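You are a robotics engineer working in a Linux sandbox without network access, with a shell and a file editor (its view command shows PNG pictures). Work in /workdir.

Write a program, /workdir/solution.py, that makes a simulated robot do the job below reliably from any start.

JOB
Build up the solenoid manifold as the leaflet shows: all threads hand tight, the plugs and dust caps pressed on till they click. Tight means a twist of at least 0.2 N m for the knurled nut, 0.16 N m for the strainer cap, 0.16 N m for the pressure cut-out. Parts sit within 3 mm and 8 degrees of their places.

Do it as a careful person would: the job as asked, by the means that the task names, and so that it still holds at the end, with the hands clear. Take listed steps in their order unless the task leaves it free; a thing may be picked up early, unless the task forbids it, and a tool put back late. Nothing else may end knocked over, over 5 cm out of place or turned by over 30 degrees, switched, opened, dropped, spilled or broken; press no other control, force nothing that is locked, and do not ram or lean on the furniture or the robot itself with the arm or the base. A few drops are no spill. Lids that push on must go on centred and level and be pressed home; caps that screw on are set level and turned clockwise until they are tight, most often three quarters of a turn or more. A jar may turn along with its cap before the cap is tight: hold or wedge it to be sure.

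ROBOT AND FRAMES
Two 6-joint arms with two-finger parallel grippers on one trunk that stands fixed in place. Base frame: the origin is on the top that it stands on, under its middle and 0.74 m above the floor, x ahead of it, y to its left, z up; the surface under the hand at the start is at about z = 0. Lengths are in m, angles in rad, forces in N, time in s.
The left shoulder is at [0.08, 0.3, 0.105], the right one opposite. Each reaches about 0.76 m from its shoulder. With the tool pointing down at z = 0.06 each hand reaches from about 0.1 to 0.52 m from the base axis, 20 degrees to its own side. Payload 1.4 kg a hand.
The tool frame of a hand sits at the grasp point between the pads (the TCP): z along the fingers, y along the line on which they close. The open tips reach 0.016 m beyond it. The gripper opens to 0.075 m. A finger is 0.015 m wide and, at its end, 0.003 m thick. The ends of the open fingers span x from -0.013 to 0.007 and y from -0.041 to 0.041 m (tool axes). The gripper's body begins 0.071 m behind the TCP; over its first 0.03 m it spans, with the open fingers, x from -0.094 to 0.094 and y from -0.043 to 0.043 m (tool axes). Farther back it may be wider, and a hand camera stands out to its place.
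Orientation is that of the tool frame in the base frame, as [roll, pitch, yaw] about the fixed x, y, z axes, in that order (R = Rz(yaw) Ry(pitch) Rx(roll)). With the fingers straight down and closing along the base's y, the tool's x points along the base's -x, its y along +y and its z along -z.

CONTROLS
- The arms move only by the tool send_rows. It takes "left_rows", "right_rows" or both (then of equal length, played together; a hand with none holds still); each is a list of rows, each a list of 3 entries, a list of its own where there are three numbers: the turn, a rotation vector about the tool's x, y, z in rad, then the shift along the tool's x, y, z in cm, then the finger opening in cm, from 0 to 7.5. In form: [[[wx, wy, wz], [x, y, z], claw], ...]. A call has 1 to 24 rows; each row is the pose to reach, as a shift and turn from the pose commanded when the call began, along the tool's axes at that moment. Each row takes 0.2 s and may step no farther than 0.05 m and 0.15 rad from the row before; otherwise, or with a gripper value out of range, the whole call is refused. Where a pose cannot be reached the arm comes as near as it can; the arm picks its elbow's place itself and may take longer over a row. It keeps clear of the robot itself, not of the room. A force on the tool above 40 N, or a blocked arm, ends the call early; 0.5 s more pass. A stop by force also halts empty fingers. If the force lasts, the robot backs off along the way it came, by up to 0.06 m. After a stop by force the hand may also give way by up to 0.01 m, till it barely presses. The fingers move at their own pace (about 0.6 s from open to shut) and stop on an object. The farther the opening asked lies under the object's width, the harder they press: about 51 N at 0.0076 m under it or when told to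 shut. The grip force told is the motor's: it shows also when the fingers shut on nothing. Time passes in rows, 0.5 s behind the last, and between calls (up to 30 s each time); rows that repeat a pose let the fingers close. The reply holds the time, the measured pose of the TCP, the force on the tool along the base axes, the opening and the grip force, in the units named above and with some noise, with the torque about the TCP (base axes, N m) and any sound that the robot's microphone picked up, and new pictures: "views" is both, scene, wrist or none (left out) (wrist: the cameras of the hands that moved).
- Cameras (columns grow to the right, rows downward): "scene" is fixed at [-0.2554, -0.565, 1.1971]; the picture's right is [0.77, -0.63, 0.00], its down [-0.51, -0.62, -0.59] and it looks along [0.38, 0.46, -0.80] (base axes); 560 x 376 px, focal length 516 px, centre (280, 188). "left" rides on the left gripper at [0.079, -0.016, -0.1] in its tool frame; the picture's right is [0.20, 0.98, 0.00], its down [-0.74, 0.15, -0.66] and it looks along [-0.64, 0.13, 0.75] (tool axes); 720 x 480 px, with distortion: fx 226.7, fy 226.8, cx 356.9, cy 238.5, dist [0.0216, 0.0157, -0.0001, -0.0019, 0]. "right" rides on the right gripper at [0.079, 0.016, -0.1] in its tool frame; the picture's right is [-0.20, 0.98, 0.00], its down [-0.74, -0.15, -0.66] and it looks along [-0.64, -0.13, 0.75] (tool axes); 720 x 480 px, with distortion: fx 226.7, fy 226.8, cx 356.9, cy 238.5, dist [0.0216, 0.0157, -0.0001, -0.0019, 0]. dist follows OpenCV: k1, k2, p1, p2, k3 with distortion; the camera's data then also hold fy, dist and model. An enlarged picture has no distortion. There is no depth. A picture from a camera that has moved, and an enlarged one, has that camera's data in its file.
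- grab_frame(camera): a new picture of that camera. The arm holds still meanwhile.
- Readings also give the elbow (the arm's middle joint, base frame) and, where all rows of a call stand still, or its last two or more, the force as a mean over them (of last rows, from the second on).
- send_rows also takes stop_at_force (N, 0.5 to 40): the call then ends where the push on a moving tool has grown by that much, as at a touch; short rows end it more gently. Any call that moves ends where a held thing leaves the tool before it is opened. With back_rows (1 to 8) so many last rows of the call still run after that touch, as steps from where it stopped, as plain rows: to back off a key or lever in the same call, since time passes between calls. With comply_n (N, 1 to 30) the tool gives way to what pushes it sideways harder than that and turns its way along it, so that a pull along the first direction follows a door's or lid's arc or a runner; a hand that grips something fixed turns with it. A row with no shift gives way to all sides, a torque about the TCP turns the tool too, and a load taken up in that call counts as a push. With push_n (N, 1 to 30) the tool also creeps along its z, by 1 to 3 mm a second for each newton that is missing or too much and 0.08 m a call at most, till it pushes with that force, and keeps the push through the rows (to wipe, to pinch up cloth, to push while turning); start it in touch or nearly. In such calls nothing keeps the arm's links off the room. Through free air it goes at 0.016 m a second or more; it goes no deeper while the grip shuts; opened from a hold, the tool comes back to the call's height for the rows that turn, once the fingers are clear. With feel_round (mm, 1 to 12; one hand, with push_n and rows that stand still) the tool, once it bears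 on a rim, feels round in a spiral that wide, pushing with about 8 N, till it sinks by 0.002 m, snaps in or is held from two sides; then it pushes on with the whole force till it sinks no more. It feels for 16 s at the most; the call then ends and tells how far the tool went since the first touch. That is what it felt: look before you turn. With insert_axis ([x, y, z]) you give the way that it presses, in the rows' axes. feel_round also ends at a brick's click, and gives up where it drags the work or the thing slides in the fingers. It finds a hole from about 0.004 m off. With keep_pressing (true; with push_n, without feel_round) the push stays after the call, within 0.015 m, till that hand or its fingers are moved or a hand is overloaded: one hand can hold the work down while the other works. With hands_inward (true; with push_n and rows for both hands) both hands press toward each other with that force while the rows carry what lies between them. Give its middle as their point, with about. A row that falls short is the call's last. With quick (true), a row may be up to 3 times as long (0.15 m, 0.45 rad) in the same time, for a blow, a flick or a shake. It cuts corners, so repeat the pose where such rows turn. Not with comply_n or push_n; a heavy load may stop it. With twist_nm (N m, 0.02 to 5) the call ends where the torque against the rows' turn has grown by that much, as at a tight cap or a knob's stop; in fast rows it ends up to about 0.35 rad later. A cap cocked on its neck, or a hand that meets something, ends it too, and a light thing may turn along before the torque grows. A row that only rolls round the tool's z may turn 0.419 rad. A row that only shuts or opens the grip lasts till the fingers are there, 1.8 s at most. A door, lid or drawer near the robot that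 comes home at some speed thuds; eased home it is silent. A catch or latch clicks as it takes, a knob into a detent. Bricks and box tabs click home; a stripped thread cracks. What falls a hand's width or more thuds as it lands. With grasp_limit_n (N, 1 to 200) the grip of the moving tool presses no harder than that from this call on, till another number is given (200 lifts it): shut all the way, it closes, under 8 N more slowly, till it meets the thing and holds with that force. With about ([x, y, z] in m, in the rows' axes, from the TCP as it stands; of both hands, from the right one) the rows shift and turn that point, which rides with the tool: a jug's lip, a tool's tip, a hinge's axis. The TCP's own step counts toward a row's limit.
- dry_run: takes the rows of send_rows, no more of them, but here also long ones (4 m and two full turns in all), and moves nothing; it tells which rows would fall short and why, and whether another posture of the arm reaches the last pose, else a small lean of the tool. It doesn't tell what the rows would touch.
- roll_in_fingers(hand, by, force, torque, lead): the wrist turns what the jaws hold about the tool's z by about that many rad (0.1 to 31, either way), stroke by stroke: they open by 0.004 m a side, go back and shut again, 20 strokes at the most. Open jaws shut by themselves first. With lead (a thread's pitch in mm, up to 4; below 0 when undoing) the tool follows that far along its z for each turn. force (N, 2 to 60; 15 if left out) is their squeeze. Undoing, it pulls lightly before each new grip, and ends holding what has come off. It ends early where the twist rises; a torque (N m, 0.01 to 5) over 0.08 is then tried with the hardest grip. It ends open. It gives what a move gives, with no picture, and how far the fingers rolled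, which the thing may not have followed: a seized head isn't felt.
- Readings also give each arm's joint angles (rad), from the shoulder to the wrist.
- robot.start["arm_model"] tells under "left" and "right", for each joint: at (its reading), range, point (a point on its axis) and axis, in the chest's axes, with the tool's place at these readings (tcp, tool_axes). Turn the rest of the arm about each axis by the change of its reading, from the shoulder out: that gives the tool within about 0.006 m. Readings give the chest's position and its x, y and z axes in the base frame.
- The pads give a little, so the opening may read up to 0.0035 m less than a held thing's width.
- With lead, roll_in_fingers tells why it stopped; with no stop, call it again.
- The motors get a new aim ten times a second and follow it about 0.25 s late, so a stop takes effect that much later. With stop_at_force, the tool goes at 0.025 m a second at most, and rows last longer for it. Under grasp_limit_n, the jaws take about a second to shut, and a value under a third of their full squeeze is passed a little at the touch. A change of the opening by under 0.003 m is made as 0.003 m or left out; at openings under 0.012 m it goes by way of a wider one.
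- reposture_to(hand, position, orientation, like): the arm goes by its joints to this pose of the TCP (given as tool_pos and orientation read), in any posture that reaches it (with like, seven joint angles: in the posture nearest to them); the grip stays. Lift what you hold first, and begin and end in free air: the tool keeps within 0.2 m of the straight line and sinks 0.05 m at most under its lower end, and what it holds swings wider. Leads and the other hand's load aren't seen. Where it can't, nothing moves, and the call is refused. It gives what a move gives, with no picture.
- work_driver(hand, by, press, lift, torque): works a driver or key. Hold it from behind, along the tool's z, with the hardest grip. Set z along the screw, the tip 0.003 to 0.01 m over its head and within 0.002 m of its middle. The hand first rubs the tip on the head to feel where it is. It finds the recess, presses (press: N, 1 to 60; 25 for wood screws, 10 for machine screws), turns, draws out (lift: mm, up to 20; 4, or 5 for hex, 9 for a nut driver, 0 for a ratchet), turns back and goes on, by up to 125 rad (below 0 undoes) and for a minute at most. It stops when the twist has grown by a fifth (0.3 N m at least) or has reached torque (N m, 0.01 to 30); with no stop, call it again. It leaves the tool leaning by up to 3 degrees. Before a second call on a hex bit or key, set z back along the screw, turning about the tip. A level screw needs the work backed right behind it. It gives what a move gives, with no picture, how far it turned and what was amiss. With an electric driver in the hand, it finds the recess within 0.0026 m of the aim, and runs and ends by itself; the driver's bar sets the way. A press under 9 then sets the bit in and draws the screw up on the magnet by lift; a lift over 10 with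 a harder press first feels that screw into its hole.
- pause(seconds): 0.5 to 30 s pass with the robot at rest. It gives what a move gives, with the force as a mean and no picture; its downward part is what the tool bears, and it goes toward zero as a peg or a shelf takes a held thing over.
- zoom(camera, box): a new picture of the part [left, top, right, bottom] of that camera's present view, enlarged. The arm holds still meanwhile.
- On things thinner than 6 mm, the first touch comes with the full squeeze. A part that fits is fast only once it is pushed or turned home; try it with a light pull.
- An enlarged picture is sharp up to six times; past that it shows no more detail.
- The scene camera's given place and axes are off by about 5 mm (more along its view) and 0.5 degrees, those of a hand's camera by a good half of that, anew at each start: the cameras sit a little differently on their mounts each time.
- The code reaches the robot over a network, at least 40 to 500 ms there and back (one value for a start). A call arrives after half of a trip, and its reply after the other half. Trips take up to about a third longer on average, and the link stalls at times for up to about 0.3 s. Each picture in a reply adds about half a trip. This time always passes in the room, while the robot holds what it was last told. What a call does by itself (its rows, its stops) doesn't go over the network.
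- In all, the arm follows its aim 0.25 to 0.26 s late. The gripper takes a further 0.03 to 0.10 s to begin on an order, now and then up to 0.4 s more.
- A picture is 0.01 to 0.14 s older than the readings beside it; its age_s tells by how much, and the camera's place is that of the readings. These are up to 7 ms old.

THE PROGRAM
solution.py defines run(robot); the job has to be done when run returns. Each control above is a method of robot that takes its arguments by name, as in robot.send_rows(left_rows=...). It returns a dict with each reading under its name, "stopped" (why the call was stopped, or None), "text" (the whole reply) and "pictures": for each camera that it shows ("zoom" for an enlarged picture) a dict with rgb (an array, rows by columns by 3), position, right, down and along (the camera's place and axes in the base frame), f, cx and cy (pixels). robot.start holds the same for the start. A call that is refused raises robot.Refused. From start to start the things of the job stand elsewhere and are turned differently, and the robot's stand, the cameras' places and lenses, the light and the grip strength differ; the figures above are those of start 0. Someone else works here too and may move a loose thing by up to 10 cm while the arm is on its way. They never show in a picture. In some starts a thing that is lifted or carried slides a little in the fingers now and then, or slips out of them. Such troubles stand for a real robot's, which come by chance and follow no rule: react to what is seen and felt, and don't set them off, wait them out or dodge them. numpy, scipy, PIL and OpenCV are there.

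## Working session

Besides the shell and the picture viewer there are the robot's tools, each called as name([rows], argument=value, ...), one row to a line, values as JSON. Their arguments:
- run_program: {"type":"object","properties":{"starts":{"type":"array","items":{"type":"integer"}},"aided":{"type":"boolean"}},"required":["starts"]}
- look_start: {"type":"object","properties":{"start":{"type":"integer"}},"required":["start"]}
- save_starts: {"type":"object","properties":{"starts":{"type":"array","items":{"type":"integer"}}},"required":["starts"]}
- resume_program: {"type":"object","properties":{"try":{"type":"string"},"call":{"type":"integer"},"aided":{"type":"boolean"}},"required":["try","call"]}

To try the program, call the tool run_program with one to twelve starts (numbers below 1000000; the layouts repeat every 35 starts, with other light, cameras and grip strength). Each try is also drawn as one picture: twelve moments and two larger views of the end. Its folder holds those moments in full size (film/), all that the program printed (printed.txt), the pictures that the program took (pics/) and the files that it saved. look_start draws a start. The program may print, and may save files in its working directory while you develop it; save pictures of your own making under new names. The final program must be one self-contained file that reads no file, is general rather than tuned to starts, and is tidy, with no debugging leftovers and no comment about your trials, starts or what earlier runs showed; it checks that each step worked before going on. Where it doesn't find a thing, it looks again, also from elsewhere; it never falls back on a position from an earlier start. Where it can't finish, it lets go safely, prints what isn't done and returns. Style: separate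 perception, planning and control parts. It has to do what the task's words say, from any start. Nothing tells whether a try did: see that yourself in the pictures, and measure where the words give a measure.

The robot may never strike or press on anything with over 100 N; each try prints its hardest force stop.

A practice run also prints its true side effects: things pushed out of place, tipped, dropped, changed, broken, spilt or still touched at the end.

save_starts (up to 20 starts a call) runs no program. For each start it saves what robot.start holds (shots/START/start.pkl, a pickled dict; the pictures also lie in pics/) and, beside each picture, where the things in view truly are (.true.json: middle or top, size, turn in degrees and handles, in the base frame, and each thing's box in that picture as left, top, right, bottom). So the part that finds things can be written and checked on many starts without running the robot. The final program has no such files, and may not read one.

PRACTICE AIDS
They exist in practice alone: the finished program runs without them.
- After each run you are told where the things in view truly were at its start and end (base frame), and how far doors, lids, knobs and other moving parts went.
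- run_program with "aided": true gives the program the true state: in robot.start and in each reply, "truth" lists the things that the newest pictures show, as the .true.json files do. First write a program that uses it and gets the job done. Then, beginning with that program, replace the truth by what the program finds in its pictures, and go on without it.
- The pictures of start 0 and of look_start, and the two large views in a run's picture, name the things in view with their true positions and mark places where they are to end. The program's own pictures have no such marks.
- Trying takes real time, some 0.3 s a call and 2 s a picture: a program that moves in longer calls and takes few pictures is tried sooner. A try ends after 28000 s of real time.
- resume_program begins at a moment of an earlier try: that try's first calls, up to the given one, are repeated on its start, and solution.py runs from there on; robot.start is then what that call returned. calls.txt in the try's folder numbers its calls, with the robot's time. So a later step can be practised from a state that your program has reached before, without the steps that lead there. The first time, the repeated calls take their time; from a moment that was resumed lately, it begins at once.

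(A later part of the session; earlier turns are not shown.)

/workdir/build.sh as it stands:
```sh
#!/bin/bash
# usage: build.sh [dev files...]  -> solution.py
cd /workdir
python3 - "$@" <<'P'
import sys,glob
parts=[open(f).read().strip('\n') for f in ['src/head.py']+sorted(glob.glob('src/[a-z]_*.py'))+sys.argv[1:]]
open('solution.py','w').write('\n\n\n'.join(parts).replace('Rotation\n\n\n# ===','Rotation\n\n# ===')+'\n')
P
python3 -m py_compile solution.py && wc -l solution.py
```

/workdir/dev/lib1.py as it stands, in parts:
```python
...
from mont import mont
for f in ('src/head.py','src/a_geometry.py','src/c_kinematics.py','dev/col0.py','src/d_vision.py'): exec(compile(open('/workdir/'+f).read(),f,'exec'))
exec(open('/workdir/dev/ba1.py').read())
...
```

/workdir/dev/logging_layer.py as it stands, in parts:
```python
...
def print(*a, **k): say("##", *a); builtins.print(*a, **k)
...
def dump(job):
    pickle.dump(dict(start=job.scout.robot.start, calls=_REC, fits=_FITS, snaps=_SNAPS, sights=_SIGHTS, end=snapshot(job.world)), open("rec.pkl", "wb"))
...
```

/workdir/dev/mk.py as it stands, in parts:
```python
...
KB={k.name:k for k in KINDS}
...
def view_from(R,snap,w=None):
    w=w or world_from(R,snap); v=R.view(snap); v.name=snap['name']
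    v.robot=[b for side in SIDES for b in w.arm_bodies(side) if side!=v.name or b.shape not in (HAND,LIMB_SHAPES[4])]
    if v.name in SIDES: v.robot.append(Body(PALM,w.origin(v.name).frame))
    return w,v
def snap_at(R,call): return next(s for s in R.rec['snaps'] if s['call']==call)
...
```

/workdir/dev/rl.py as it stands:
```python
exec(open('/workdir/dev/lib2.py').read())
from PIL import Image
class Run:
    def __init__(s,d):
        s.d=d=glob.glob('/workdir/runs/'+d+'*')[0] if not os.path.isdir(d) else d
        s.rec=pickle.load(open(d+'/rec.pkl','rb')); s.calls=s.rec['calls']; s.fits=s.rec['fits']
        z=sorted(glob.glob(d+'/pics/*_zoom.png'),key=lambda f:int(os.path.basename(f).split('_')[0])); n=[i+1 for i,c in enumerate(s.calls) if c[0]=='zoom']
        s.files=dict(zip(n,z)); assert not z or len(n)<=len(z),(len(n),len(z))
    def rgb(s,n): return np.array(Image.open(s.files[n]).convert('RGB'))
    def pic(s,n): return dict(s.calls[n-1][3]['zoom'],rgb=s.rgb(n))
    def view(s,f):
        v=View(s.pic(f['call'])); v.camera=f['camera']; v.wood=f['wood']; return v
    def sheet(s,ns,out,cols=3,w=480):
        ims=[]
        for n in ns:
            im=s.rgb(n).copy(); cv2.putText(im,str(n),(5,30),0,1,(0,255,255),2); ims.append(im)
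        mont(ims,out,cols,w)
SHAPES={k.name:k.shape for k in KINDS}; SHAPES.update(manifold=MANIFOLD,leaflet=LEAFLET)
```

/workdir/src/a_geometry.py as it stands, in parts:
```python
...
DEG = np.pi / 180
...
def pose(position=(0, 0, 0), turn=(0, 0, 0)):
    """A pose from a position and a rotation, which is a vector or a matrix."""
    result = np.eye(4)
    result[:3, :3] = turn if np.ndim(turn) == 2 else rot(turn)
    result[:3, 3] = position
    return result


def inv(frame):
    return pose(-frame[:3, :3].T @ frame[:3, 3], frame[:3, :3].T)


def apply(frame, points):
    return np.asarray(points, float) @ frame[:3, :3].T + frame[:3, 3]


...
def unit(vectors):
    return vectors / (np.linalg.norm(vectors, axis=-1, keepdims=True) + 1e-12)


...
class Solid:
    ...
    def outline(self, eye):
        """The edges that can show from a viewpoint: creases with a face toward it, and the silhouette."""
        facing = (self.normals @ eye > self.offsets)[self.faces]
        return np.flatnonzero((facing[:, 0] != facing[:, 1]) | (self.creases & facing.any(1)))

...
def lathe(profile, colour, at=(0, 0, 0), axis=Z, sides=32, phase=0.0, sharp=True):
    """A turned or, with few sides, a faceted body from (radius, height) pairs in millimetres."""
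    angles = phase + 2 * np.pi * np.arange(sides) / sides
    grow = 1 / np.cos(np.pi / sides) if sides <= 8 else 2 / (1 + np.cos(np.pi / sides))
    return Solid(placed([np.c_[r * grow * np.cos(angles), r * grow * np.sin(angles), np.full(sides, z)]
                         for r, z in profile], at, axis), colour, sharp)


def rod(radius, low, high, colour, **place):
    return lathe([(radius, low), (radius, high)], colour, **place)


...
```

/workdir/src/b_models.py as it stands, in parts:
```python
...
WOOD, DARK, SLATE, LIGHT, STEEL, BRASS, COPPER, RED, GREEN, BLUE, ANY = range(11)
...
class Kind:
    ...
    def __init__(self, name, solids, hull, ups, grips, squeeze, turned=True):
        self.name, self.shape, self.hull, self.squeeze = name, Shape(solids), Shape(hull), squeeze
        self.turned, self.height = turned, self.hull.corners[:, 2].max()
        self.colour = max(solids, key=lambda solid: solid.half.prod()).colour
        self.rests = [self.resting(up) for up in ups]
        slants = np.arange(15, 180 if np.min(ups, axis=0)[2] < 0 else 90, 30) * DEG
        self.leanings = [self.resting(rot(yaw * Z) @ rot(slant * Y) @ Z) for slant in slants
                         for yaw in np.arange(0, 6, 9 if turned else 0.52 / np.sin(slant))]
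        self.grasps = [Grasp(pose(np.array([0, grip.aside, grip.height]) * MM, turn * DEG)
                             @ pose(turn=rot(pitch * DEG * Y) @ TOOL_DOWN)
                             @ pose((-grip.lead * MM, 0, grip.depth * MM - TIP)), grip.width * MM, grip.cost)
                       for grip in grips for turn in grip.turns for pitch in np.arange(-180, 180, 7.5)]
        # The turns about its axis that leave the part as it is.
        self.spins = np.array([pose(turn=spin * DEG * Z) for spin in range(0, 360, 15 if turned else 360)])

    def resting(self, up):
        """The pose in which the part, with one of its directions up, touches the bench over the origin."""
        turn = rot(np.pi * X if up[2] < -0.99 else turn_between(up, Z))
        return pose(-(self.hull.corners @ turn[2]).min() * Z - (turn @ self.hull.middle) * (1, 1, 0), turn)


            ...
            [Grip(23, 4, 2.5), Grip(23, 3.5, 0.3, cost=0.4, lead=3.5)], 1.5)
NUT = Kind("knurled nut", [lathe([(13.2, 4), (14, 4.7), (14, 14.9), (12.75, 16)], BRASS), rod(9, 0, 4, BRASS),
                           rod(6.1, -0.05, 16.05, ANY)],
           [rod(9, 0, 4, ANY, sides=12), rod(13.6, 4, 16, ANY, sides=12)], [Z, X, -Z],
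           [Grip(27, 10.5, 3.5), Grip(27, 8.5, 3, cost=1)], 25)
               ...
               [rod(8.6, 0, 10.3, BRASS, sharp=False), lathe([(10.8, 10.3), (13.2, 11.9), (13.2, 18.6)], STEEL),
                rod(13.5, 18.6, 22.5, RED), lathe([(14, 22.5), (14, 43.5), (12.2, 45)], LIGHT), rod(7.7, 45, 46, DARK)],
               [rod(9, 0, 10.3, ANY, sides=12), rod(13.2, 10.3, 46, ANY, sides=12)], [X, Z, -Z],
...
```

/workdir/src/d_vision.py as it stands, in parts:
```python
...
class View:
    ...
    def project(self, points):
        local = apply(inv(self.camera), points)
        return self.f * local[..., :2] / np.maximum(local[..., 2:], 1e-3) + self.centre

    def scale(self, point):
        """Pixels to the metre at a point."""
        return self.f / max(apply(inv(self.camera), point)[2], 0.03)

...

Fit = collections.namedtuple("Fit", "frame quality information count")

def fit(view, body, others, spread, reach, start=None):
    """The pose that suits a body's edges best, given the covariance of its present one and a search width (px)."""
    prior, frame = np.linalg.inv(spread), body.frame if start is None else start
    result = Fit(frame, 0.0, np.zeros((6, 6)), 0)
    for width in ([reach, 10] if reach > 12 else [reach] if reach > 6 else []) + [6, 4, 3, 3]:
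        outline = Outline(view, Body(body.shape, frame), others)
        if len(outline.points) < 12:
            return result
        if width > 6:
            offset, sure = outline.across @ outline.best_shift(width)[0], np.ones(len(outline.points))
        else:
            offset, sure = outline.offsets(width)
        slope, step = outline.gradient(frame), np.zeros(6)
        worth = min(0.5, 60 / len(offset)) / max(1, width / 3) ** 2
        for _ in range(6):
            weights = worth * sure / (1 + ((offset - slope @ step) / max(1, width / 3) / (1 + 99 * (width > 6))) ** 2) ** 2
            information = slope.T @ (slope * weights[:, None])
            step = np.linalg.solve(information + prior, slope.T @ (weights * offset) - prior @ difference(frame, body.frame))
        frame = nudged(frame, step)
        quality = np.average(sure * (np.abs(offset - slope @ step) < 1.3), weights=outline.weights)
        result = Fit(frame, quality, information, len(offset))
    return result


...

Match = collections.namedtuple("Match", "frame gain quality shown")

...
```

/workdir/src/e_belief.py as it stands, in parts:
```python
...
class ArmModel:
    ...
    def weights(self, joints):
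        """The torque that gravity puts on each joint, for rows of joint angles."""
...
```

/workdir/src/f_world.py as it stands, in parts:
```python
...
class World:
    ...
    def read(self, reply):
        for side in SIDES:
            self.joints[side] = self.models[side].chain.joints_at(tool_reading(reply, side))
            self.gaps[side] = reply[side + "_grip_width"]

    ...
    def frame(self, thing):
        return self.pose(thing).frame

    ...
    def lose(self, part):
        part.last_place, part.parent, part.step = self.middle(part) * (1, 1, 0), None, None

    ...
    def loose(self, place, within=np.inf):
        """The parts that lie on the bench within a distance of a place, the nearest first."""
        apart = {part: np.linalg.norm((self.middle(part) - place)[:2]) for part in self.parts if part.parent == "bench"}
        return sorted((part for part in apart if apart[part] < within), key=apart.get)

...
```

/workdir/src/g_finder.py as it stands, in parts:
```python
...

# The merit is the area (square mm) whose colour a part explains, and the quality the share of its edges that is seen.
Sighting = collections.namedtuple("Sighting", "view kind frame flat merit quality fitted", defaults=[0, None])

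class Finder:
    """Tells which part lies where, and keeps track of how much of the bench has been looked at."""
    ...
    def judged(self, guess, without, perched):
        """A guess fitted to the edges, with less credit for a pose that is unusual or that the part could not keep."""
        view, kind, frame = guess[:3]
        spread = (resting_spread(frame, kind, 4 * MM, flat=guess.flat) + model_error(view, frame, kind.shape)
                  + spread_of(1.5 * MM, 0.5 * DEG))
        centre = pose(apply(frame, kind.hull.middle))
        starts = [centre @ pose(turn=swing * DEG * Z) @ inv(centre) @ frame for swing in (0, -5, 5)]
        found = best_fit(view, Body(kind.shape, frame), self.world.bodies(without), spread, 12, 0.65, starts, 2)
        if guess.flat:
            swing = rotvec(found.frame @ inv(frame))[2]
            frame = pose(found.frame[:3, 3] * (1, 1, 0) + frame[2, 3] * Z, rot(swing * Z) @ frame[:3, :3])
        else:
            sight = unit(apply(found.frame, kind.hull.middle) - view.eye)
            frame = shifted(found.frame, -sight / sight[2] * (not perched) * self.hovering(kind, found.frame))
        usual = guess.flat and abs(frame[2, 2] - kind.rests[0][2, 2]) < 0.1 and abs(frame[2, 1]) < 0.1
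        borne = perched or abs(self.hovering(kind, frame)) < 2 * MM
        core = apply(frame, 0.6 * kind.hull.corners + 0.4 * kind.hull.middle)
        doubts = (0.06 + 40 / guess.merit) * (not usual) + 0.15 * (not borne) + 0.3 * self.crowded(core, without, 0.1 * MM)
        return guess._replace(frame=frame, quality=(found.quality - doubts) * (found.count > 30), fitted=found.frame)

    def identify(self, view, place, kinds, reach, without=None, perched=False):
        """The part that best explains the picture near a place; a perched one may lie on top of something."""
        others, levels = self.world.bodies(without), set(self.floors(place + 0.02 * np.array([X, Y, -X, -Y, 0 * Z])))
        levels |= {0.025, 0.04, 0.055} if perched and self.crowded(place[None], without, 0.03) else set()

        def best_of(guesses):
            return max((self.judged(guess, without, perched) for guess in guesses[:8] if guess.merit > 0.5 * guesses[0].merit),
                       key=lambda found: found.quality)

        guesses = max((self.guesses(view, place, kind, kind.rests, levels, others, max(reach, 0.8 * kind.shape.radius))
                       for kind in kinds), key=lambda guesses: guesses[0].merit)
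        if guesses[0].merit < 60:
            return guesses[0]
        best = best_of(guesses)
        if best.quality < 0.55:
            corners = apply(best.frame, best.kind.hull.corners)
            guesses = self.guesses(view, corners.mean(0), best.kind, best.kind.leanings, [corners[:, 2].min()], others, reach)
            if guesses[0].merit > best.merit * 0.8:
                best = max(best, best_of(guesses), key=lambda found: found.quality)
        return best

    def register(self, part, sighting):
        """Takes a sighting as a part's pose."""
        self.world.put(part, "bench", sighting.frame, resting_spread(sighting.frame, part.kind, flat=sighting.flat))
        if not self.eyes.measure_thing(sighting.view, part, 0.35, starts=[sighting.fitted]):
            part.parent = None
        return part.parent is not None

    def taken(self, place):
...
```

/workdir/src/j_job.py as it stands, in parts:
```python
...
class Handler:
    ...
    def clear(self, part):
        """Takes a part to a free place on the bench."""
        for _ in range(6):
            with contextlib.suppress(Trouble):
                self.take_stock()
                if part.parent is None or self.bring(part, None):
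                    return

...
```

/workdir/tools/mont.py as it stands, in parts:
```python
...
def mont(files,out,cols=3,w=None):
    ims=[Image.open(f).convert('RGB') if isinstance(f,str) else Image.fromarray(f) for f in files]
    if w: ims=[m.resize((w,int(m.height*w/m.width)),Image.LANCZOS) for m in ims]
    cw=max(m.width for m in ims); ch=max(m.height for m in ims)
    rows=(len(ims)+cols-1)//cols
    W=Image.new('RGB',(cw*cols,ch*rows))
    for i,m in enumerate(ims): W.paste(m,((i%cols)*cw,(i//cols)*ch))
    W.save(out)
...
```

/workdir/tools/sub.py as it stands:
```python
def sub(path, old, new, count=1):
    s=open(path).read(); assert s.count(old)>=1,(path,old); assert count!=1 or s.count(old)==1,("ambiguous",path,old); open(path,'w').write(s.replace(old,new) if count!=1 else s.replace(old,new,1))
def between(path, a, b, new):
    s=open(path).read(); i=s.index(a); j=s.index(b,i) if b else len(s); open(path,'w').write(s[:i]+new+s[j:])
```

```bash
cd /workdir && python3 - <<'P'
import sys; sys.path.insert(0,'tools')
from sub import *
sub('src/d_vision.py','"frame quality information count")','"frame quality information count evidence", defaults=[0])')
sub('src/d_vision.py','result = Fit(frame, quality, information, len(offset))','result = Fit(frame, quality, information, len(offset), (quality - 0.35) * outline.weights.sum())')
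sub('src/d_vision.py','Fit = collections.namedtuple(','# The quality is the share of the expected edges that is seen; the evidence counts those seen against those missed.\nFit = collections.namedtuple(')
sub('src/g_finder.py','''# The merit is the area (square mm) whose colour a part explains, and the quality the share of its edges that is seen.
Sighting = collections.namedtuple("Sighting", "view kind frame flat merit quality fitted", defaults=[0, None])''',
'''# The merit is the area (square mm) whose colour a part explains, and the quality that of its fit, less some doubts.
Sighting = collections.namedtuple("Sighting", "view kind frame flat merit quality fit", defaults=[0, None])''')
sub('src/g_finder.py','* (found.count > 30), fitted=found.frame)','* (found.count > 30), fit=found)')
sub('src/g_finder.py','starts=[sighting.fitted]','starts=[sighting.fit.frame]')
sub('src/g_finder.py','''                best = max(best, best_of(guesses), key=lambda found: found.quality)
        return best
''','''                best = max(best, best_of(guesses), key=lambda found: found.quality)
        return self.right_way_round(best, without, perched) if best.quality > 0.2 else best

    def right_way_round(self, found, part, perched):
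        """A sighting, or the same with the part's ends swapped if that explains more; a tie goes to how it last lay."""
        middle, axis = pose(found.kind.hull.middle), self.world.frame(part)[:3, 2] if part else Z
        swapped = self.judged(found._replace(frame=found.frame @ middle @ pose(turn=np.pi * Y) @ inv(middle)), part, perched)
        best = max(found, swapped, key=lambda one: one.fit.evidence + 0.07 * abs(one.fit.evidence) * one.frame[:3, 2] @ axis)
        return best._replace(quality=max(found.quality, swapped.quality))
''')
sub('src/b_models.py','''                rod(13.5, 18.6, 22.5, RED), lathe([(14, 22.5), (14, 43.5), (12.2, 45)], LIGHT), rod(7.7, 45, 46, DARK)],''',
'''                rod(13.5, 18.6, 22.5, RED), lathe([(14, 22.5), (14, 43.5), (12.2, 45)], LIGHT), rod(7.7, 45, 46, DARK),
                rod(6.3, -0.05, 1, ANY)],''')
P
grep -n "fitted" src/* dev/*.py | head; ./build.sh dev/logging_layer.py; grep -n "class Shape" -A16 src/a_geometry.py
cat > dev/flip_eval.py <<'P'
exec(open('/workdir/dev/mk.py').read())
FL={('10','strainer cap'),('14','blue dust cap'),('14','coil plug'),('14','pressure cut-out'),('15','coil plug'),('15','pressure cut-out')}
def cases():
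    for d in ('031_start10','031_start11','032_start14','032_start15'):
        R=Run('/workdir/runs/'+d)
        for name,call,m in pickle.load(open(R.d+'/shots.pkl','rb')):
            w,v=view_from(R,snap_at(R,call)); p=w.loose(m)[0]
            yield d,call,w,v,p,m
if __name__=='__main__':
  ims=[]; keep=Finder.judged; seen=[]
  def spy(self,*a):
      r=keep(self,*a); seen.append(r); return r
  Finder.judged=spy
  for d,call,w,v,p,m in cases():
    if len(sys.argv)>1 and sys.argv[1] not in p.kind.name: continue
    class E: world=w
    F=Finder(E); K=p.kind; w.lose(p); seen.clear()
    b=F.identify(v,m,[K],0.015)
    true=-1 if (d[-2:],K.name) in FL else 1
    best=lambda s:max([x for x in seen if x.frame[2,2]*s>0.9] or [None],key=lambda x:x and x.fit.evidence)
    print(d[-2:],call,v.name[0],K.name,'true',true,*['%s m%.0f q%.2f e%.0f'%(n,x.merit,x.fit.quality,x.fit.evidence) for n,x in (('up',best(1)),('down',best(-1))) if x],'-> %.1f q%.2f'%(b.frame[2,2],b.quality),'' if abs(b.frame[2,2]-true)<0.1 else 'WRONG')
    if true<0:
        q=v.project(m); h=0.04*v.scale(m); ims.append(cv2.warpAffine(v.rgb,np.array([[120/h,0,120-q[0]*120/h],[0,120/h,120-q[1]*120/h]]),(240,240),flags=cv2.INTER_CUBIC))
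  mont(ims,'pics/a.png',6,240)
P
time python3 dev/flip_eval.py
```

```text
src/g_finder.py:82:        """A guess fitted to the edges, with less credit for a pose that is unusual or that the part could not keep."""
2625 solution.py
162:class Shape:
163-    """Solids that belong together."""
164-
165-    def __init__(self, solids):
166-        self.solids = solids
167-        self.corners = np.concatenate([solid.corners for solid in solids])
168-        self.middle = (self.corners.min(0) + self.corners.max(0)) / 2
169-        self.half = np.ptp(self.corners, axis=0) / 2
170-        self.radius = np.linalg.norm(self.corners - self.middle, axis=1).max()
171-
172-
173-def box_distance(thing, points):
174-    """The points' distance from the bounding box of a solid or a shape."""
175-    beyond = np.abs(points - thing.middle) - thing.half
176-    outside = np.maximum(beyond, 0)
177-    return np.sqrt(np.einsum("ij,ij->i", outside, outside)) + np.minimum(beyond.max(1), 0)
178-
10 75 r red dust cap true 1 up m405 q0.90 e66 down m420 q0.58 e39 -> 1.0 q0.90 
10 77 r red dust cap true 1 up m409 q0.89 e64 down m426 q0.60 e42 -> 1.0 q0.89 
10 79 r red dust cap true 1 up m415 q0.89 e64 down m425 q0.60 e43 -> 1.0 q0.89 
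10 81 s red dust cap true 1 up m410 q0.98 e45 down m408 q0.65 e30 -> 1.0 q0.98 
10 83 r blue dust cap true 1 up m412 q0.87 e62 down m427 q0.56 e36 -> 1.0 q0.87 
10 85 r blue dust cap true 1 up m415 q0.88 e63 down m415 q0.57 e37 -> 1.0 q0.88 
10 87 r blue dust cap true 1 up m413 q0.86 e61 down m429 q0.57 e37 -> 1.0 q0.86 
10 89 s blue dust cap true 1 up m378 q0.97 e45 down m375 q0.61 e26 -> 1.0 q0.97 
10 247 r knurled nut true 1 up m374 q0.39 e9 down m379 q0.55 e40 -> -1.0 q0.38 WRONG
10 249 r knurled nut true 1 up m406 q0.48 e26 down m406 q0.64 e60 -> -1.0 q0.49 WRONG
10 251 r knurled nut true 1 up m449 q0.47 e25 down m449 q0.66 e65 -> -1.0 q0.51 WRONG
10 253 s knurled nut true 1 up m317 q0.61 e32 down m317 q0.78 e57 -> -1.0 q0.61 WRONG
10 320 l strainer cap true -1 up m1179 q0.80 e95 down m1179 q0.78 e124 -> -1.0 q0.80 
10 322 l strainer cap true -1 up m1191 q0.81 e97 down m1191 q0.79 e128 -> -1.0 q0.81 
10 324 l strainer cap true -1 up m1204 q0.83 e101 down m1204 q0.82 e135 -> -1.0 q0.83 
10 326 s strainer cap true -1 up m795 q0.84 e57 down m795 q0.92 e91 -> -1.0 q0.84 
11 62 r red dust cap true 1 up m390 q0.84 e57 down m418 q0.55 e34 -> 1.0 q0.84 
11 64 r red dust cap true 1 up m407 q0.82 e55 down m420 q0.55 e34 -> 1.0 q0.82 
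11 66 r red dust cap true 1 up m416 q0.82 e56 down m416 q0.52 e29 -> 1.0 q0.82 
11 68 s red dust cap true 1 up m357 q0.97 e48 down m363 q0.67 e31 -> 1.0 q0.97 
11 70 r blue dust cap true 1 up m403 q0.85 e60 down m419 q0.51 e27 -> 1.0 q0.85 
11 72 r blue dust cap true 1 up m415 q0.87 e62 down m424 q0.52 e29 -> 1.0 q0.87 
11 74 r blue dust cap true 1 up m406 q0.85 e59 down m422 q0.53 e31 -> 1.0 q0.85 
11 76 s blue dust cap true 1 up m340 q0.95 e47 down m340 q0.64 e29 -> 1.0 q0.95 
11 152 l knurled nut true 1 up m658 q0.76 e80 down m602 q0.74 e82 -> 1.0 q0.76 
11 154 l knurled nut true 1 up m645 q0.59 e48 down m632 q0.74 e81 -> -1.0 q0.61 WRONG
11 156 l knurled nut true 1 up m649 q0.73 e75 down m650 q0.74 e84 -> 1.0 q0.73 
11 158 s knurled nut true 1 up m450 q0.81 e54 down m450 q0.75 e54 -> 1.0 q0.81 
11 204 l strainer cap true 1 up m1188 q0.83 e89 down m1193 q0.62 e73 -> 1.0 q0.83 
11 206 l strainer cap true 1 up m1054 q0.82 e95 down m1054 q0.55 e56 -> 1.0 q0.82 
11 208 l strainer cap true 1 up m1244 q0.88 e120 down m1244 q0.58 e65 -> 1.0 q0.88 
11 210 s strainer cap true 1 up m882 q0.93 e69 down m908 q0.64 e48 -> 1.0 q0.93 
14 118 r red dust cap true 1 up m407 q0.74 e42 down m399 q0.50 e23 -> 1.0 q0.74 
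14 121 r red dust cap true 1 up m330 q0.87 e63 down m330 q0.58 e38 -> 1.0 q0.87 
14 123 r red dust cap true 1 up m395 q0.87 e60 down m395 q0.60 e43 -> 1.0 q0.87 
14 125 s red dust cap true 1 -> 1.0 q0.00 
14 208 r blue dust cap true -1 up m412 q0.62 e28 down m412 q0.62 e42 -> -1.0 q0.62 
14 210 r blue dust cap true -1 up m335 q0.58 e26 down m335 q0.79 e74 -> -1.0 q0.61 
14 212 r blue dust cap true -1 up m368 q0.62 e33 down m368 q0.82 e80 -> -1.0 q0.65 
14 214 s blue dust cap true -1 up m351 q0.96 e33 down m352 q0.93 e46 -> -1.0 q0.96 
14 295 r coil plug true -1 up m432 q0.34 e-4 down m593 q0.54 e69 -> -1.0 q0.41 
14 297 r coil plug true -1 up m629 q0.78 e95 down m629 q0.66 e106 -> 1.0 q0.66 WRONG
14 299 r coil plug true -1 up m501 q0.40 e13 down m750 q0.61 e76 -> -1.0 q0.49 
14 301 s coil plug true -1 up m945 q0.53 e33 down m945 q0.85 e89 -> -1.0 q0.75 
14 345 l pressure cut-out true -1 down m263 q0.34 e-3 -> -1.0 q0.13 
14 347 l pressure cut-out true -1 down m242 q0.31 e-15 -> -1.0 q0.08 
14 349 l pressure cut-out true -1 down m268 q0.36 e3 -> -1.0 q0.15 
14 351 s pressure cut-out true -1 up m338 q0.28 e-15 down m338 q0.69 e79 -> -1.0 q0.51 
15 173 l red dust cap true 1 up m310 q0.76 e44 down m310 q0.52 e28 -> 1.0 q0.76 
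15 175 l red dust cap true 1 up m322 q0.77 e45 down m351 q0.51 e27 -> 1.0 q0.77 
15 177 l red dust cap true 1 up m343 q0.78 e52 down m356 q0.49 e23 -> 1.0 q0.78 
15 180 s red dust cap true 1 up m395 q0.97 e45 down m395 q0.64 e31 -> 1.0 q0.97 
15 383 r coil plug true -1 up m626 q0.28 e-19 down m626 q0.52 e54 -> -1.0 q0.40 
15 385 r coil plug true -1 up m544 q0.34 e-1 down m526 q0.74 e125 -> -1.0 q0.60 
15 387 r coil plug true -1 up m416 q0.29 e-18 down m616 q0.64 e85 -> -1.0 q0.52 
15 389 s coil plug true -1 -> 0.0 q0.00 WRONG
15 456 r pressure cut-out true -1 down m192 q0.43 e26 -> -1.0 q0.16 
15 458 r pressure cut-out true -1 up m203 q0.22 e-32 down m203 q0.46 e36 -> -1.0 q0.20 
15 460 r pressure cut-out true -1 down m115 q0.42 e27 -> -1.0 q0.08 
15 462 s pressure cut-out true -1 down m100 q0.54 e55 -> -1.0 q0.08 
real	0m51.435s
user	1m7.141s
sys	0m0.223s
```

View /workdir/pics/a.png

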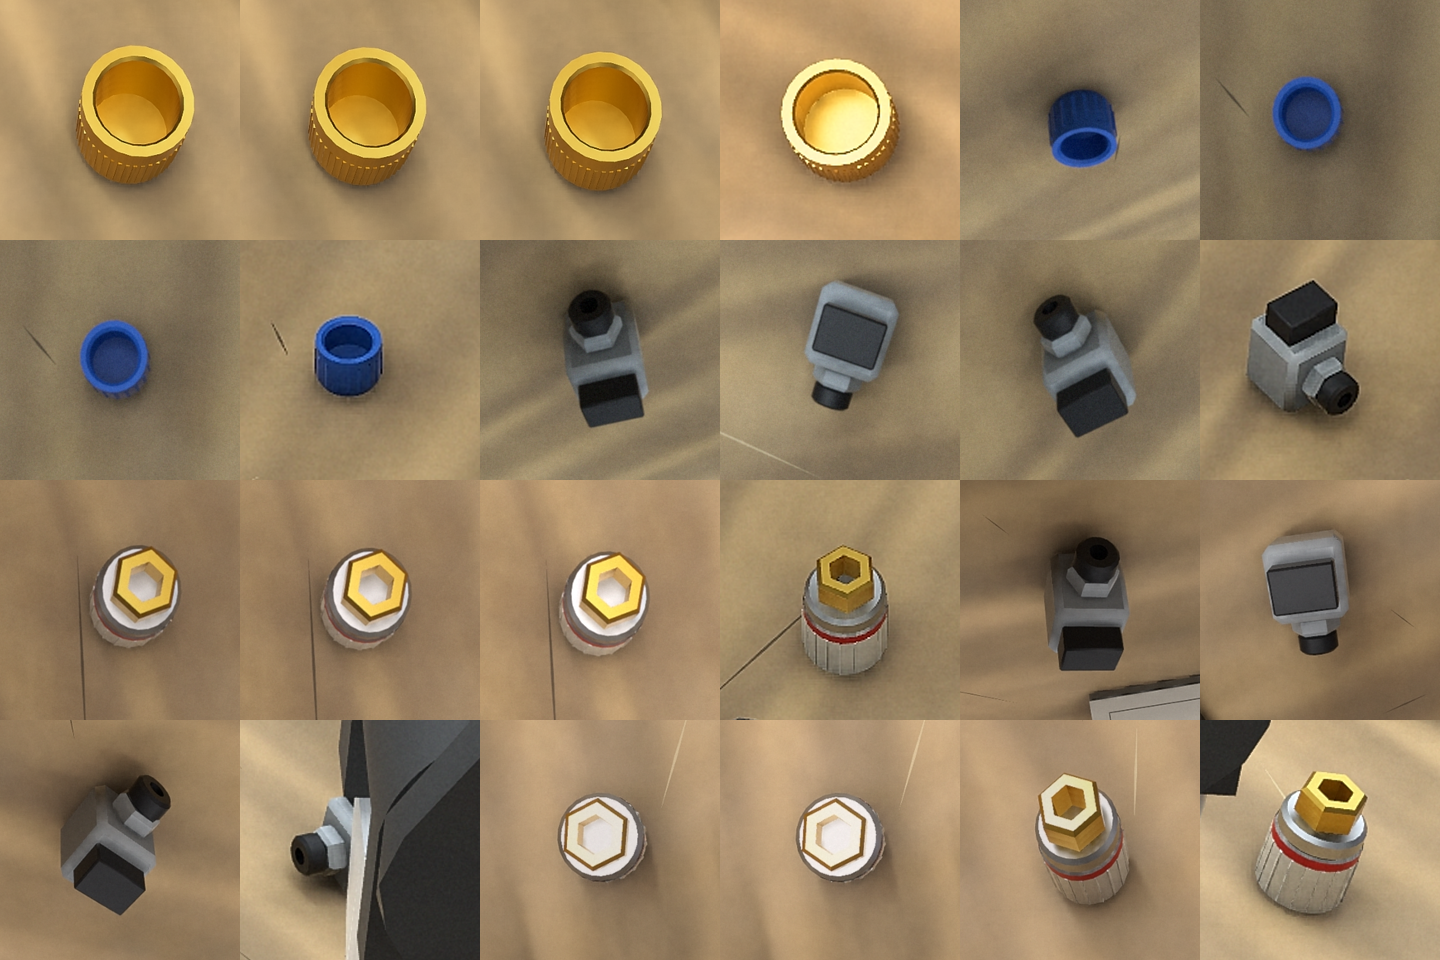

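```bash
cd /workdir && cat > dev/nut_look.py <<'P'
exec(open('/workdir/dev/mk.py').read())
ims=[]
def crop(v,m):
    q=v.project(m); h=0.022*v.scale(m); return cv2.warpAffine(v.rgb,np.array([[150/h,0,150-q[0]*150/h],[0,150/h,150-q[1]*150/h]]),(300,300),flags=cv2.INTER_CUBIC)
for d,calls in (('031_start10',(247,249,251,253)),('031_start11',(152,154,156,158))):
    R=Run('/workdir/runs/'+d)
    for name,call,m in pickle.load(open(R.d+'/shots.pkl','rb')):
        if call in calls: w,v=view_from(R,snap_at(R,call)); ims.append(crop(v,m))
R=Run('/workdir/runs/027_start13')
S=[s for s in R.rec['sights'] if s['kind']=='knurled nut' and s['merit']>200]
print([s['call'] for s in S])
for s in S[-8:]:
    w,v=view_from(R,snap_at(R,s['call'])); ims.append(crop(v,apply(s['frame'],NUT.hull.middle)))
mont(ims,'pics/a.png',4,300)
P
python3 dev/nut_look.py
```

```text
[38, 40, 44, 787, 884, 992, 1011, 1026, 1037]
```

View /workdir/pics/a.png

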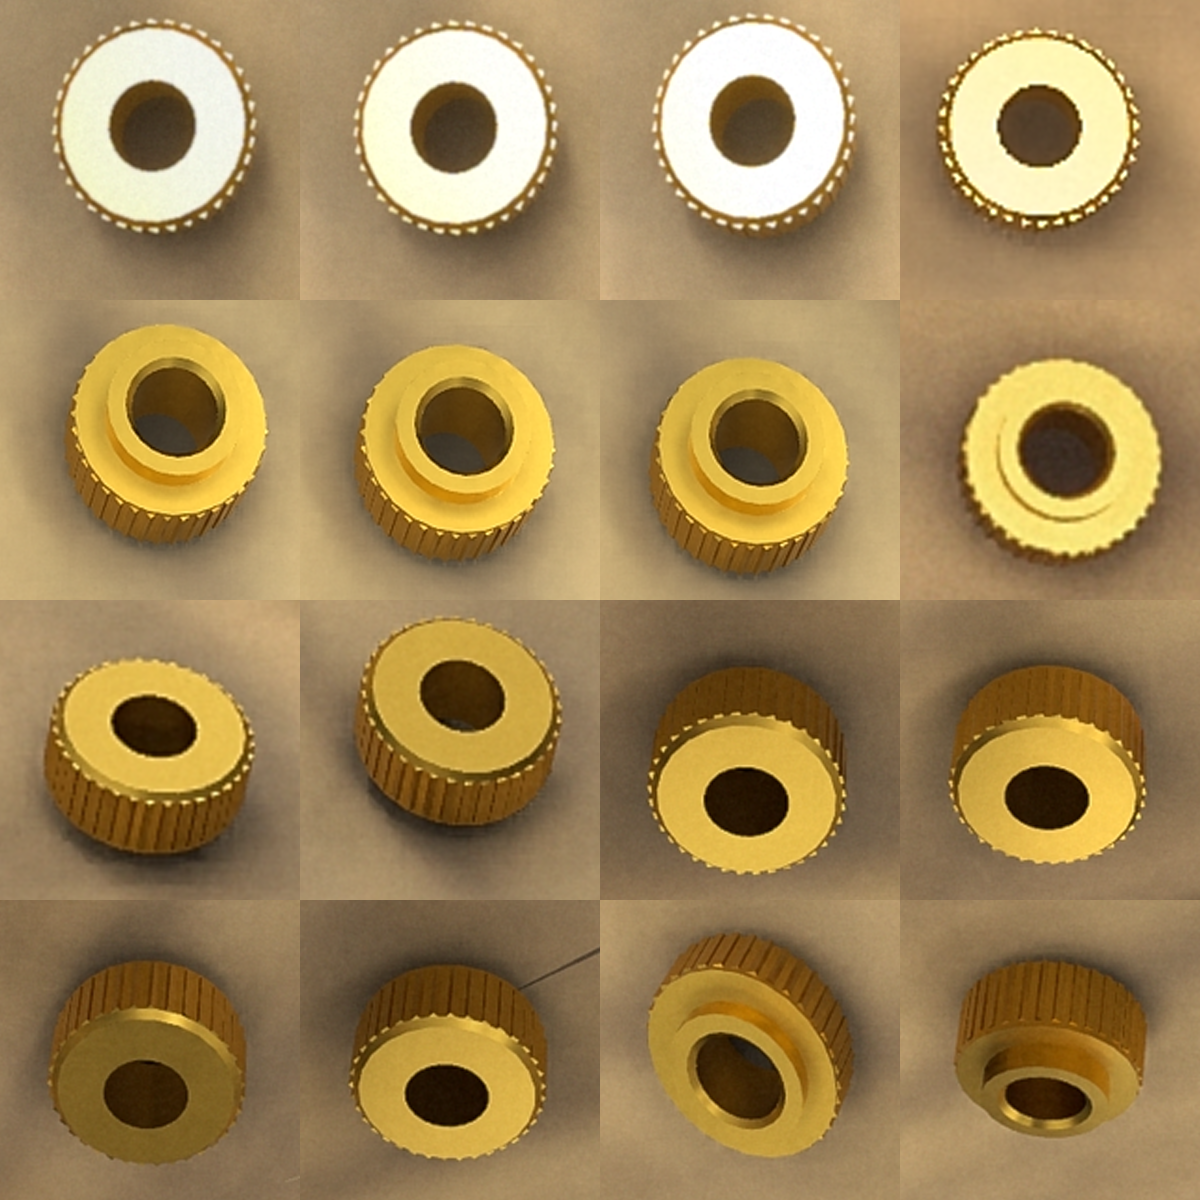

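```bash
cd /workdir && python3 - <<'P'
import sys; sys.path.insert(0,'tools')
from sub import *
sub('src/d_vision.py','"frame quality information count evidence", defaults=[0])','"frame quality information count pixels seen")')
sub('src/d_vision.py','''        quality = np.average(sure * (np.abs(offset - slope @ step) < 1.3), weights=outline.weights)
        result = Fit(frame, quality, information, len(offset), (quality - 0.35) * outline.weights.sum())''',
'''        seen = sure * (np.abs(offset - slope @ step) < 1.3)
        result = Fit(frame, np.average(seen, weights=outline.weights), information, len(offset), outline.pixels, seen)''')
sub('src/d_vision.py','Fit(frame, 0.0, np.zeros((6, 6)), 0)','Fit(frame, 0.0, np.zeros((6, 6)), 0, np.zeros((0, 2)), np.zeros(0))')
sub('src/d_vision.py','# The quality is the share of the expected edges that is seen; the evidence counts those seen against those missed.\n','# The quality is the share of the expected edges that is seen; the last two tell that for each point on them.\n')
sub('src/d_vision.py','''Match = collections''','''def evidence(one, other):
    """How much the edges that one fit has and another has not speak for it."""
    own = np.linalg.norm(one.pixels[:, None] - other.pixels, axis=2).min(1, initial=np.inf) > 2.5
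    return (one.seen[own] - 0.3).sum() / (one.count + other.count + 1)


Match = collections''')
sub('src/g_finder.py','''        best = max(found, swapped, key=lambda one: one.fit.evidence + 0.07 * abs(one.fit.evidence) * one.frame[:3, 2] @ axis)
        return best._replace(''','''        lead = evidence(found.fit, swapped.fit) - evidence(swapped.fit, found.fit) + 0.015 * found.frame[:3, 2] @ axis
        return (found if lead > 0 else swapped)._replace(''')
sub('src/b_models.py','''[lathe([(13.2, 4), (14, 4.7), (14, 14.9), (12.75, 16)], BRASS), rod(9, 0, 4, BRASS),
                           rod(6.1, -0.05, 16.05, ANY)]''','''[lathe([(14, 4), (14, 14.9), (12.75, 16)], BRASS), rod(9, 0, 4, BRASS),
                           rod(6.1, 15, 16.05, ANY), rod(6.7, -0.05, 1, ANY)]''')
P
./build.sh dev/logging_layer.py
cat > dev/end_eval.py <<'P'
exec(open('/workdir/dev/mk.py').read())
import multiprocessing as mp
FL={('031_start10','strainer cap'),('031_start11','knurled nut'),('032_start14','blue dust cap'),('032_start14','coil plug'),('032_start14','pressure cut-out'),('032_start15','coil plug'),('032_start15','pressure cut-out')}
keep=Finder.right_way_round; got=[]
def spy(self,found,part,perched):
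    middle=pose(found.kind.hull.middle)
    sw=self.judged(found._replace(frame=found.frame@middle@pose(turn=np.pi*Y)@inv(middle)),part,perched); got.append((found,sw)); return found
Finder.right_way_round=spy
def one(R,call,K,m,tag):
    w,v=view_from(R,snap_at(R,call))
    for p in w.loose(m,0.012): w.lose(p)
    class E: world=w
    got.clear(); Finder(E).identify(v,m,[K],0.012)
    if not got: return []
    a,b=got[-1]; c=apply(a.frame,K.hull.middle); q=v.project(c); h=1.25*K.shape.radius*v.scale(c); A=np.array([[80/h,0,80-q[0]*80/h],[0,80/h,80-q[1]*80/h]])
    tops=[A@np.r_[v.project(apply(x.frame,(0,0,z))),1] for x in (a,b) for z in (0,K.height)]
    return [dict(run=os.path.basename(R.d),call=call,cam=v.name,kind=K.name,tag=tag,a=(a.frame,tuple(a.fit),a.quality),b=(b.frame,tuple(b.fit),b.quality),flat=a.flat,im=cv2.warpAffine(v.rgb,A,(160,160),flags=cv2.INTER_CUBIC),tops=tops,steep=unit(v.eye-c)[2])]
def evaluate(d):
    R=Run(d); out=[]; want=lambda n:any(k in n for k in KINDS_WANTED)
    if os.path.exists(d+'/shots.pkl'):
        for name,call,m in pickle.load(open(d+'/shots.pkl','rb')):
            if want(name): out+=one(R,call,KB[name],m,'down' if (os.path.basename(d),name) in FL else 'up')
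    for s in R.rec['sights']:
        if want(s['kind']) and s['quality']>0.33: out+=one(R,s['call'],KB[s['kind']],apply(s['frame'],KB[s['kind']].hull.middle),'')
    return out
KINDS_WANTED=sys.argv[1].split(',')
cv2.setNumThreads(1)
with mp.Pool(2) as p: res=sum(p.map(evaluate,sorted(sum((glob.glob('/workdir/runs/'+a+'*') for a in sys.argv[2:]),[])),1),[])
pickle.dump(res,open('/tmp/ends.pkl','wb')); print(len(res))
P
cat > dev/end_rep.py <<'P'
exec(open('/workdir/dev/mk.py').read())
res=pickle.load(open('/tmp/ends.pkl','rb')); ims=[]; L=collections.defaultdict(list)
for r in res:
    a,b=Fit(*r['a'][1]),Fit(*r['b'][1]); lead=evidence(a,b)-evidence(b,a); z=r['a'][0][2,2]
    usual=r['run'][:3]=='027' and abs(z)>0.9 or r['tag']=='up'
    if usual: L[r['kind']].append(lead*np.sign(z))
    elif r['run'][:3]=='027': L[r['kind']+' lying'].append(lead)
    if (usual and lead*np.sign(z)<0.005) or (not usual and (r['run'][:3]!='027' or lead<0.02)):
        im=r['im'].copy(); t=r['tops'][:2] if lead>0 else r['tops'][2:]
        cv2.arrowedLine(im,tuple(np.int32(t[0])),tuple(np.int32(t[1])),(0,255,0),1,cv2.LINE_AA,tipLength=0.2)
        cv2.putText(im,'%s/%s:%d'%(r['run'][1:3],r['run'][9:],r['call']),(2,12),0,0.4,(0,0,0)); cv2.putText(im,'z%.1f %.3f q%.2f'%(z*np.sign(lead),abs(lead),max(a.quality,b.quality)),(2,155),0,0.45,(255,255,255)); ims.append(im)
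for k,v in L.items(): print(k,len(v),np.sort(v)[:6].round(3),'median %.3f'%np.median(v))
print(len(ims)); mont(ims[:90],'pics/a.png',10,160)
P
time python3 dev/end_eval.py nut,cap,strainer,cut 027 030 031 032; python3 dev/end_rep.py
```

```text
2631 solution.py
436
strainer cap 39 [0.003 0.039 0.041 0.044 0.049 0.05 ] median 0.108
mesh strainer 31 [-0.001  0.002  0.003  0.004  0.006  0.007] median 0.045
knurled nut 110 [-0.028  0.006  0.027  0.05   0.056  0.057] median 0.119
red dust cap 49 [0.007 0.027 0.041 0.044 0.048 0.055] median 0.086
pressure cut-out lying 35 [0.089 0.118 0.121 0.134 0.139 0.141] median 0.168
blue dust cap 45 [0.028 0.049 0.049 0.051 0.053 0.055] median 0.088
pressure cut-out 15 [0.135 0.164 0.175 0.176 0.181 0.183] median 0.187
mesh strainer lying 2 [0. 0.] median 0.000
strainer cap lying 2 [0.054 0.055] median 0.055
knurled nut lying 1 [-0.021] median -0.021
116
real	2m56.161s
user	5m37.167s
sys	0m0.665s
```

View /workdir/pics/a.png

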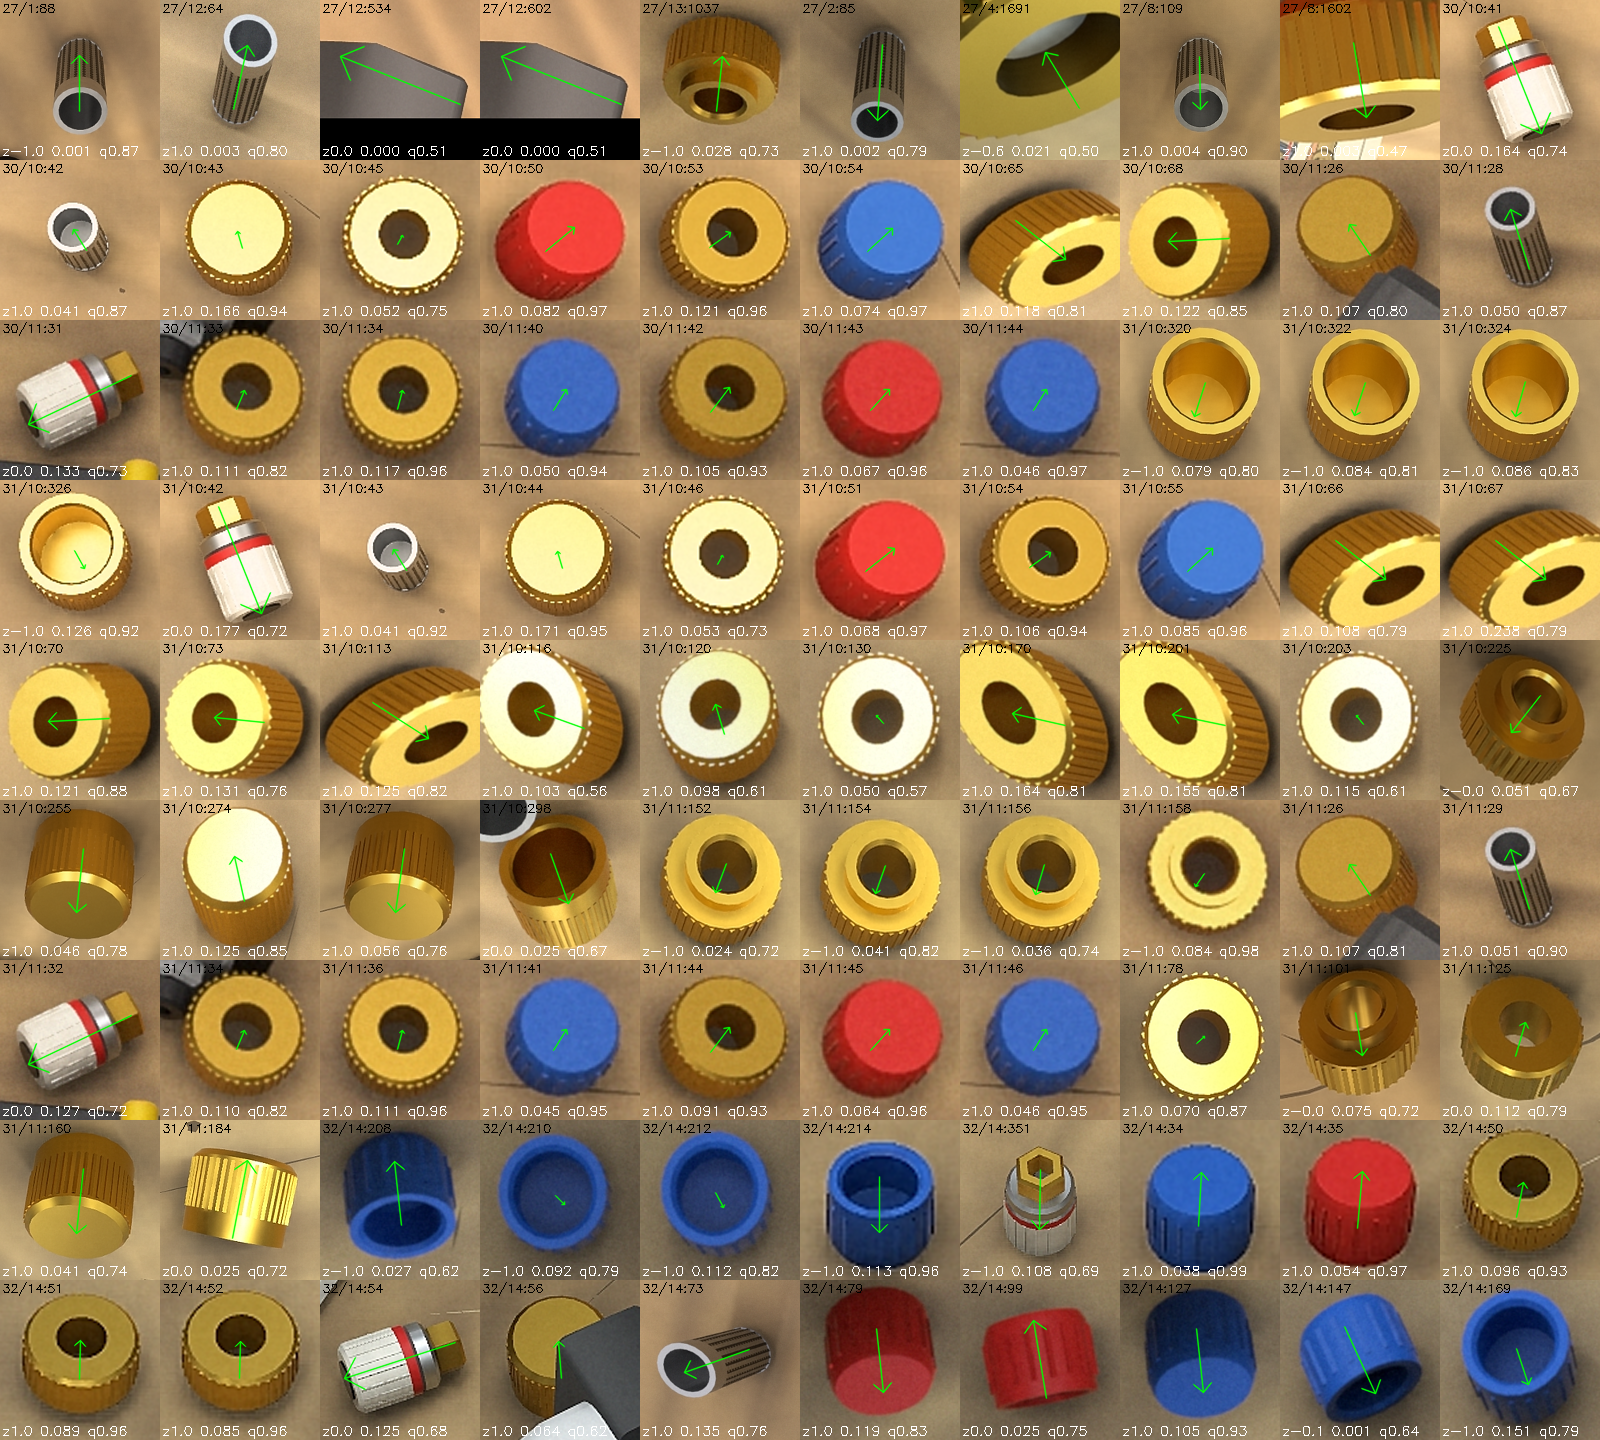

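```bash
cd /workdir && python3 - <<'P'
import sys; sys.path.insert(0,'tools')
from sub import *
sub('src/b_models.py','''        self.rests = [self.resting(up) for up in ups]
        slants = np.arange(15, 180 if np.min(ups, axis=0)[2] < 0 else 90, 30) * DEG''','''        self.rests, self.lowest_up = [self.resting(up) for up in ups], min(up[2] for up in ups)
        slants = np.arange(15 * DEG, np.arccos(self.lowest_up), 30 * DEG)''')
sub('src/g_finder.py','''        return self.right_way_round(best, without, perched) if best.quality > 0.2 else best''',
'''        if best.quality > 0.2 and -best.frame[2, 2] > best.kind.lowest_up - 0.5:
            return self.right_way_round(best, without, perched)
        return best''')
P
./build.sh dev/logging_layer.py; time python3 dev/end_eval.py coil 027_start1 027_start2 027_start4 032; sed -i "s/r\['run'\]\[:3\]!='027' or lead<0.02/lead<0.02/" dev/end_rep.py; python3 dev/end_rep.py
```

```text
2633 solution.py
174
blue coil 19 [0.151 0.156 0.16  0.162 0.168 0.17 ] median 0.182
red coil 31 [0.131 0.144 0.145 0.146 0.15  0.154] median 0.179
coil plug lying 60 [-0.011 -0.008 -0.008  0.018  0.018  0.042] median 0.168
green coil 16 [0.105 0.152 0.155 0.155 0.156 0.17 ] median 0.176
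coil plug 16 [0.008 0.041 0.048 0.051 0.055 0.057] median 0.062
6
real	2m41.731s
user	5m12.791s
sys	0m0.471s
```

View /workdir/pics/a.png

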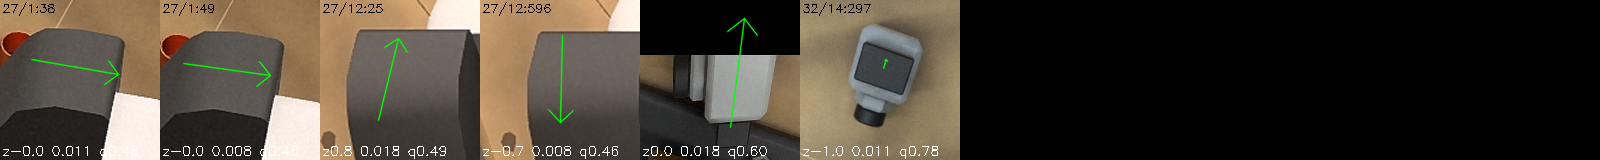

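```bash
cd /workdir && cat dev/ov.py | head -20; python3 dev/ov.py 027 2 1:38 12:25,534,596
```

```text
# ov.py RUN COLS start:call[,call] ... : overlays of the believed things on pictures (after the last fit in that picture)
import sys
exec(open('/workdir/dev/mk.py').read())
ims=[]; runs={}
for a in sys.argv[3:]:
    s,ns=a.split(':'); R=runs.get(s) or Run('/workdir/runs/%s_start%s'%(sys.argv[1],s)); runs[s]=R
    for n in map(int,ns.split(',')):
        im=R.rgb(n).copy(); last={}
        for f in R.fits:
            if f['call']==n: last[f['shape']]=f
        for k,f in enumerate(last.values()):
            w,v=view_from(R,f); b=Body(SHAPES[f['shape']],f['frame'])
            others=[o for o in w.bodies() if o.shape is not b.shape]
            for p in Outline(v,b,others).pixels: cv2.circle(im,(int(round(p[0])),int(round(p[1]))),1,(0,255,255) if f['shape']=='manifold' else (255,0,255),-1)
        cv2.putText(im,'%s:%d'%(s,n),(5,30),0,1,(0,255,255),2); ims.append(im)
cols=int(sys.argv[2]); mont(ims,'/workdir/pics/a.png',cols,min(720,1500//cols))
```

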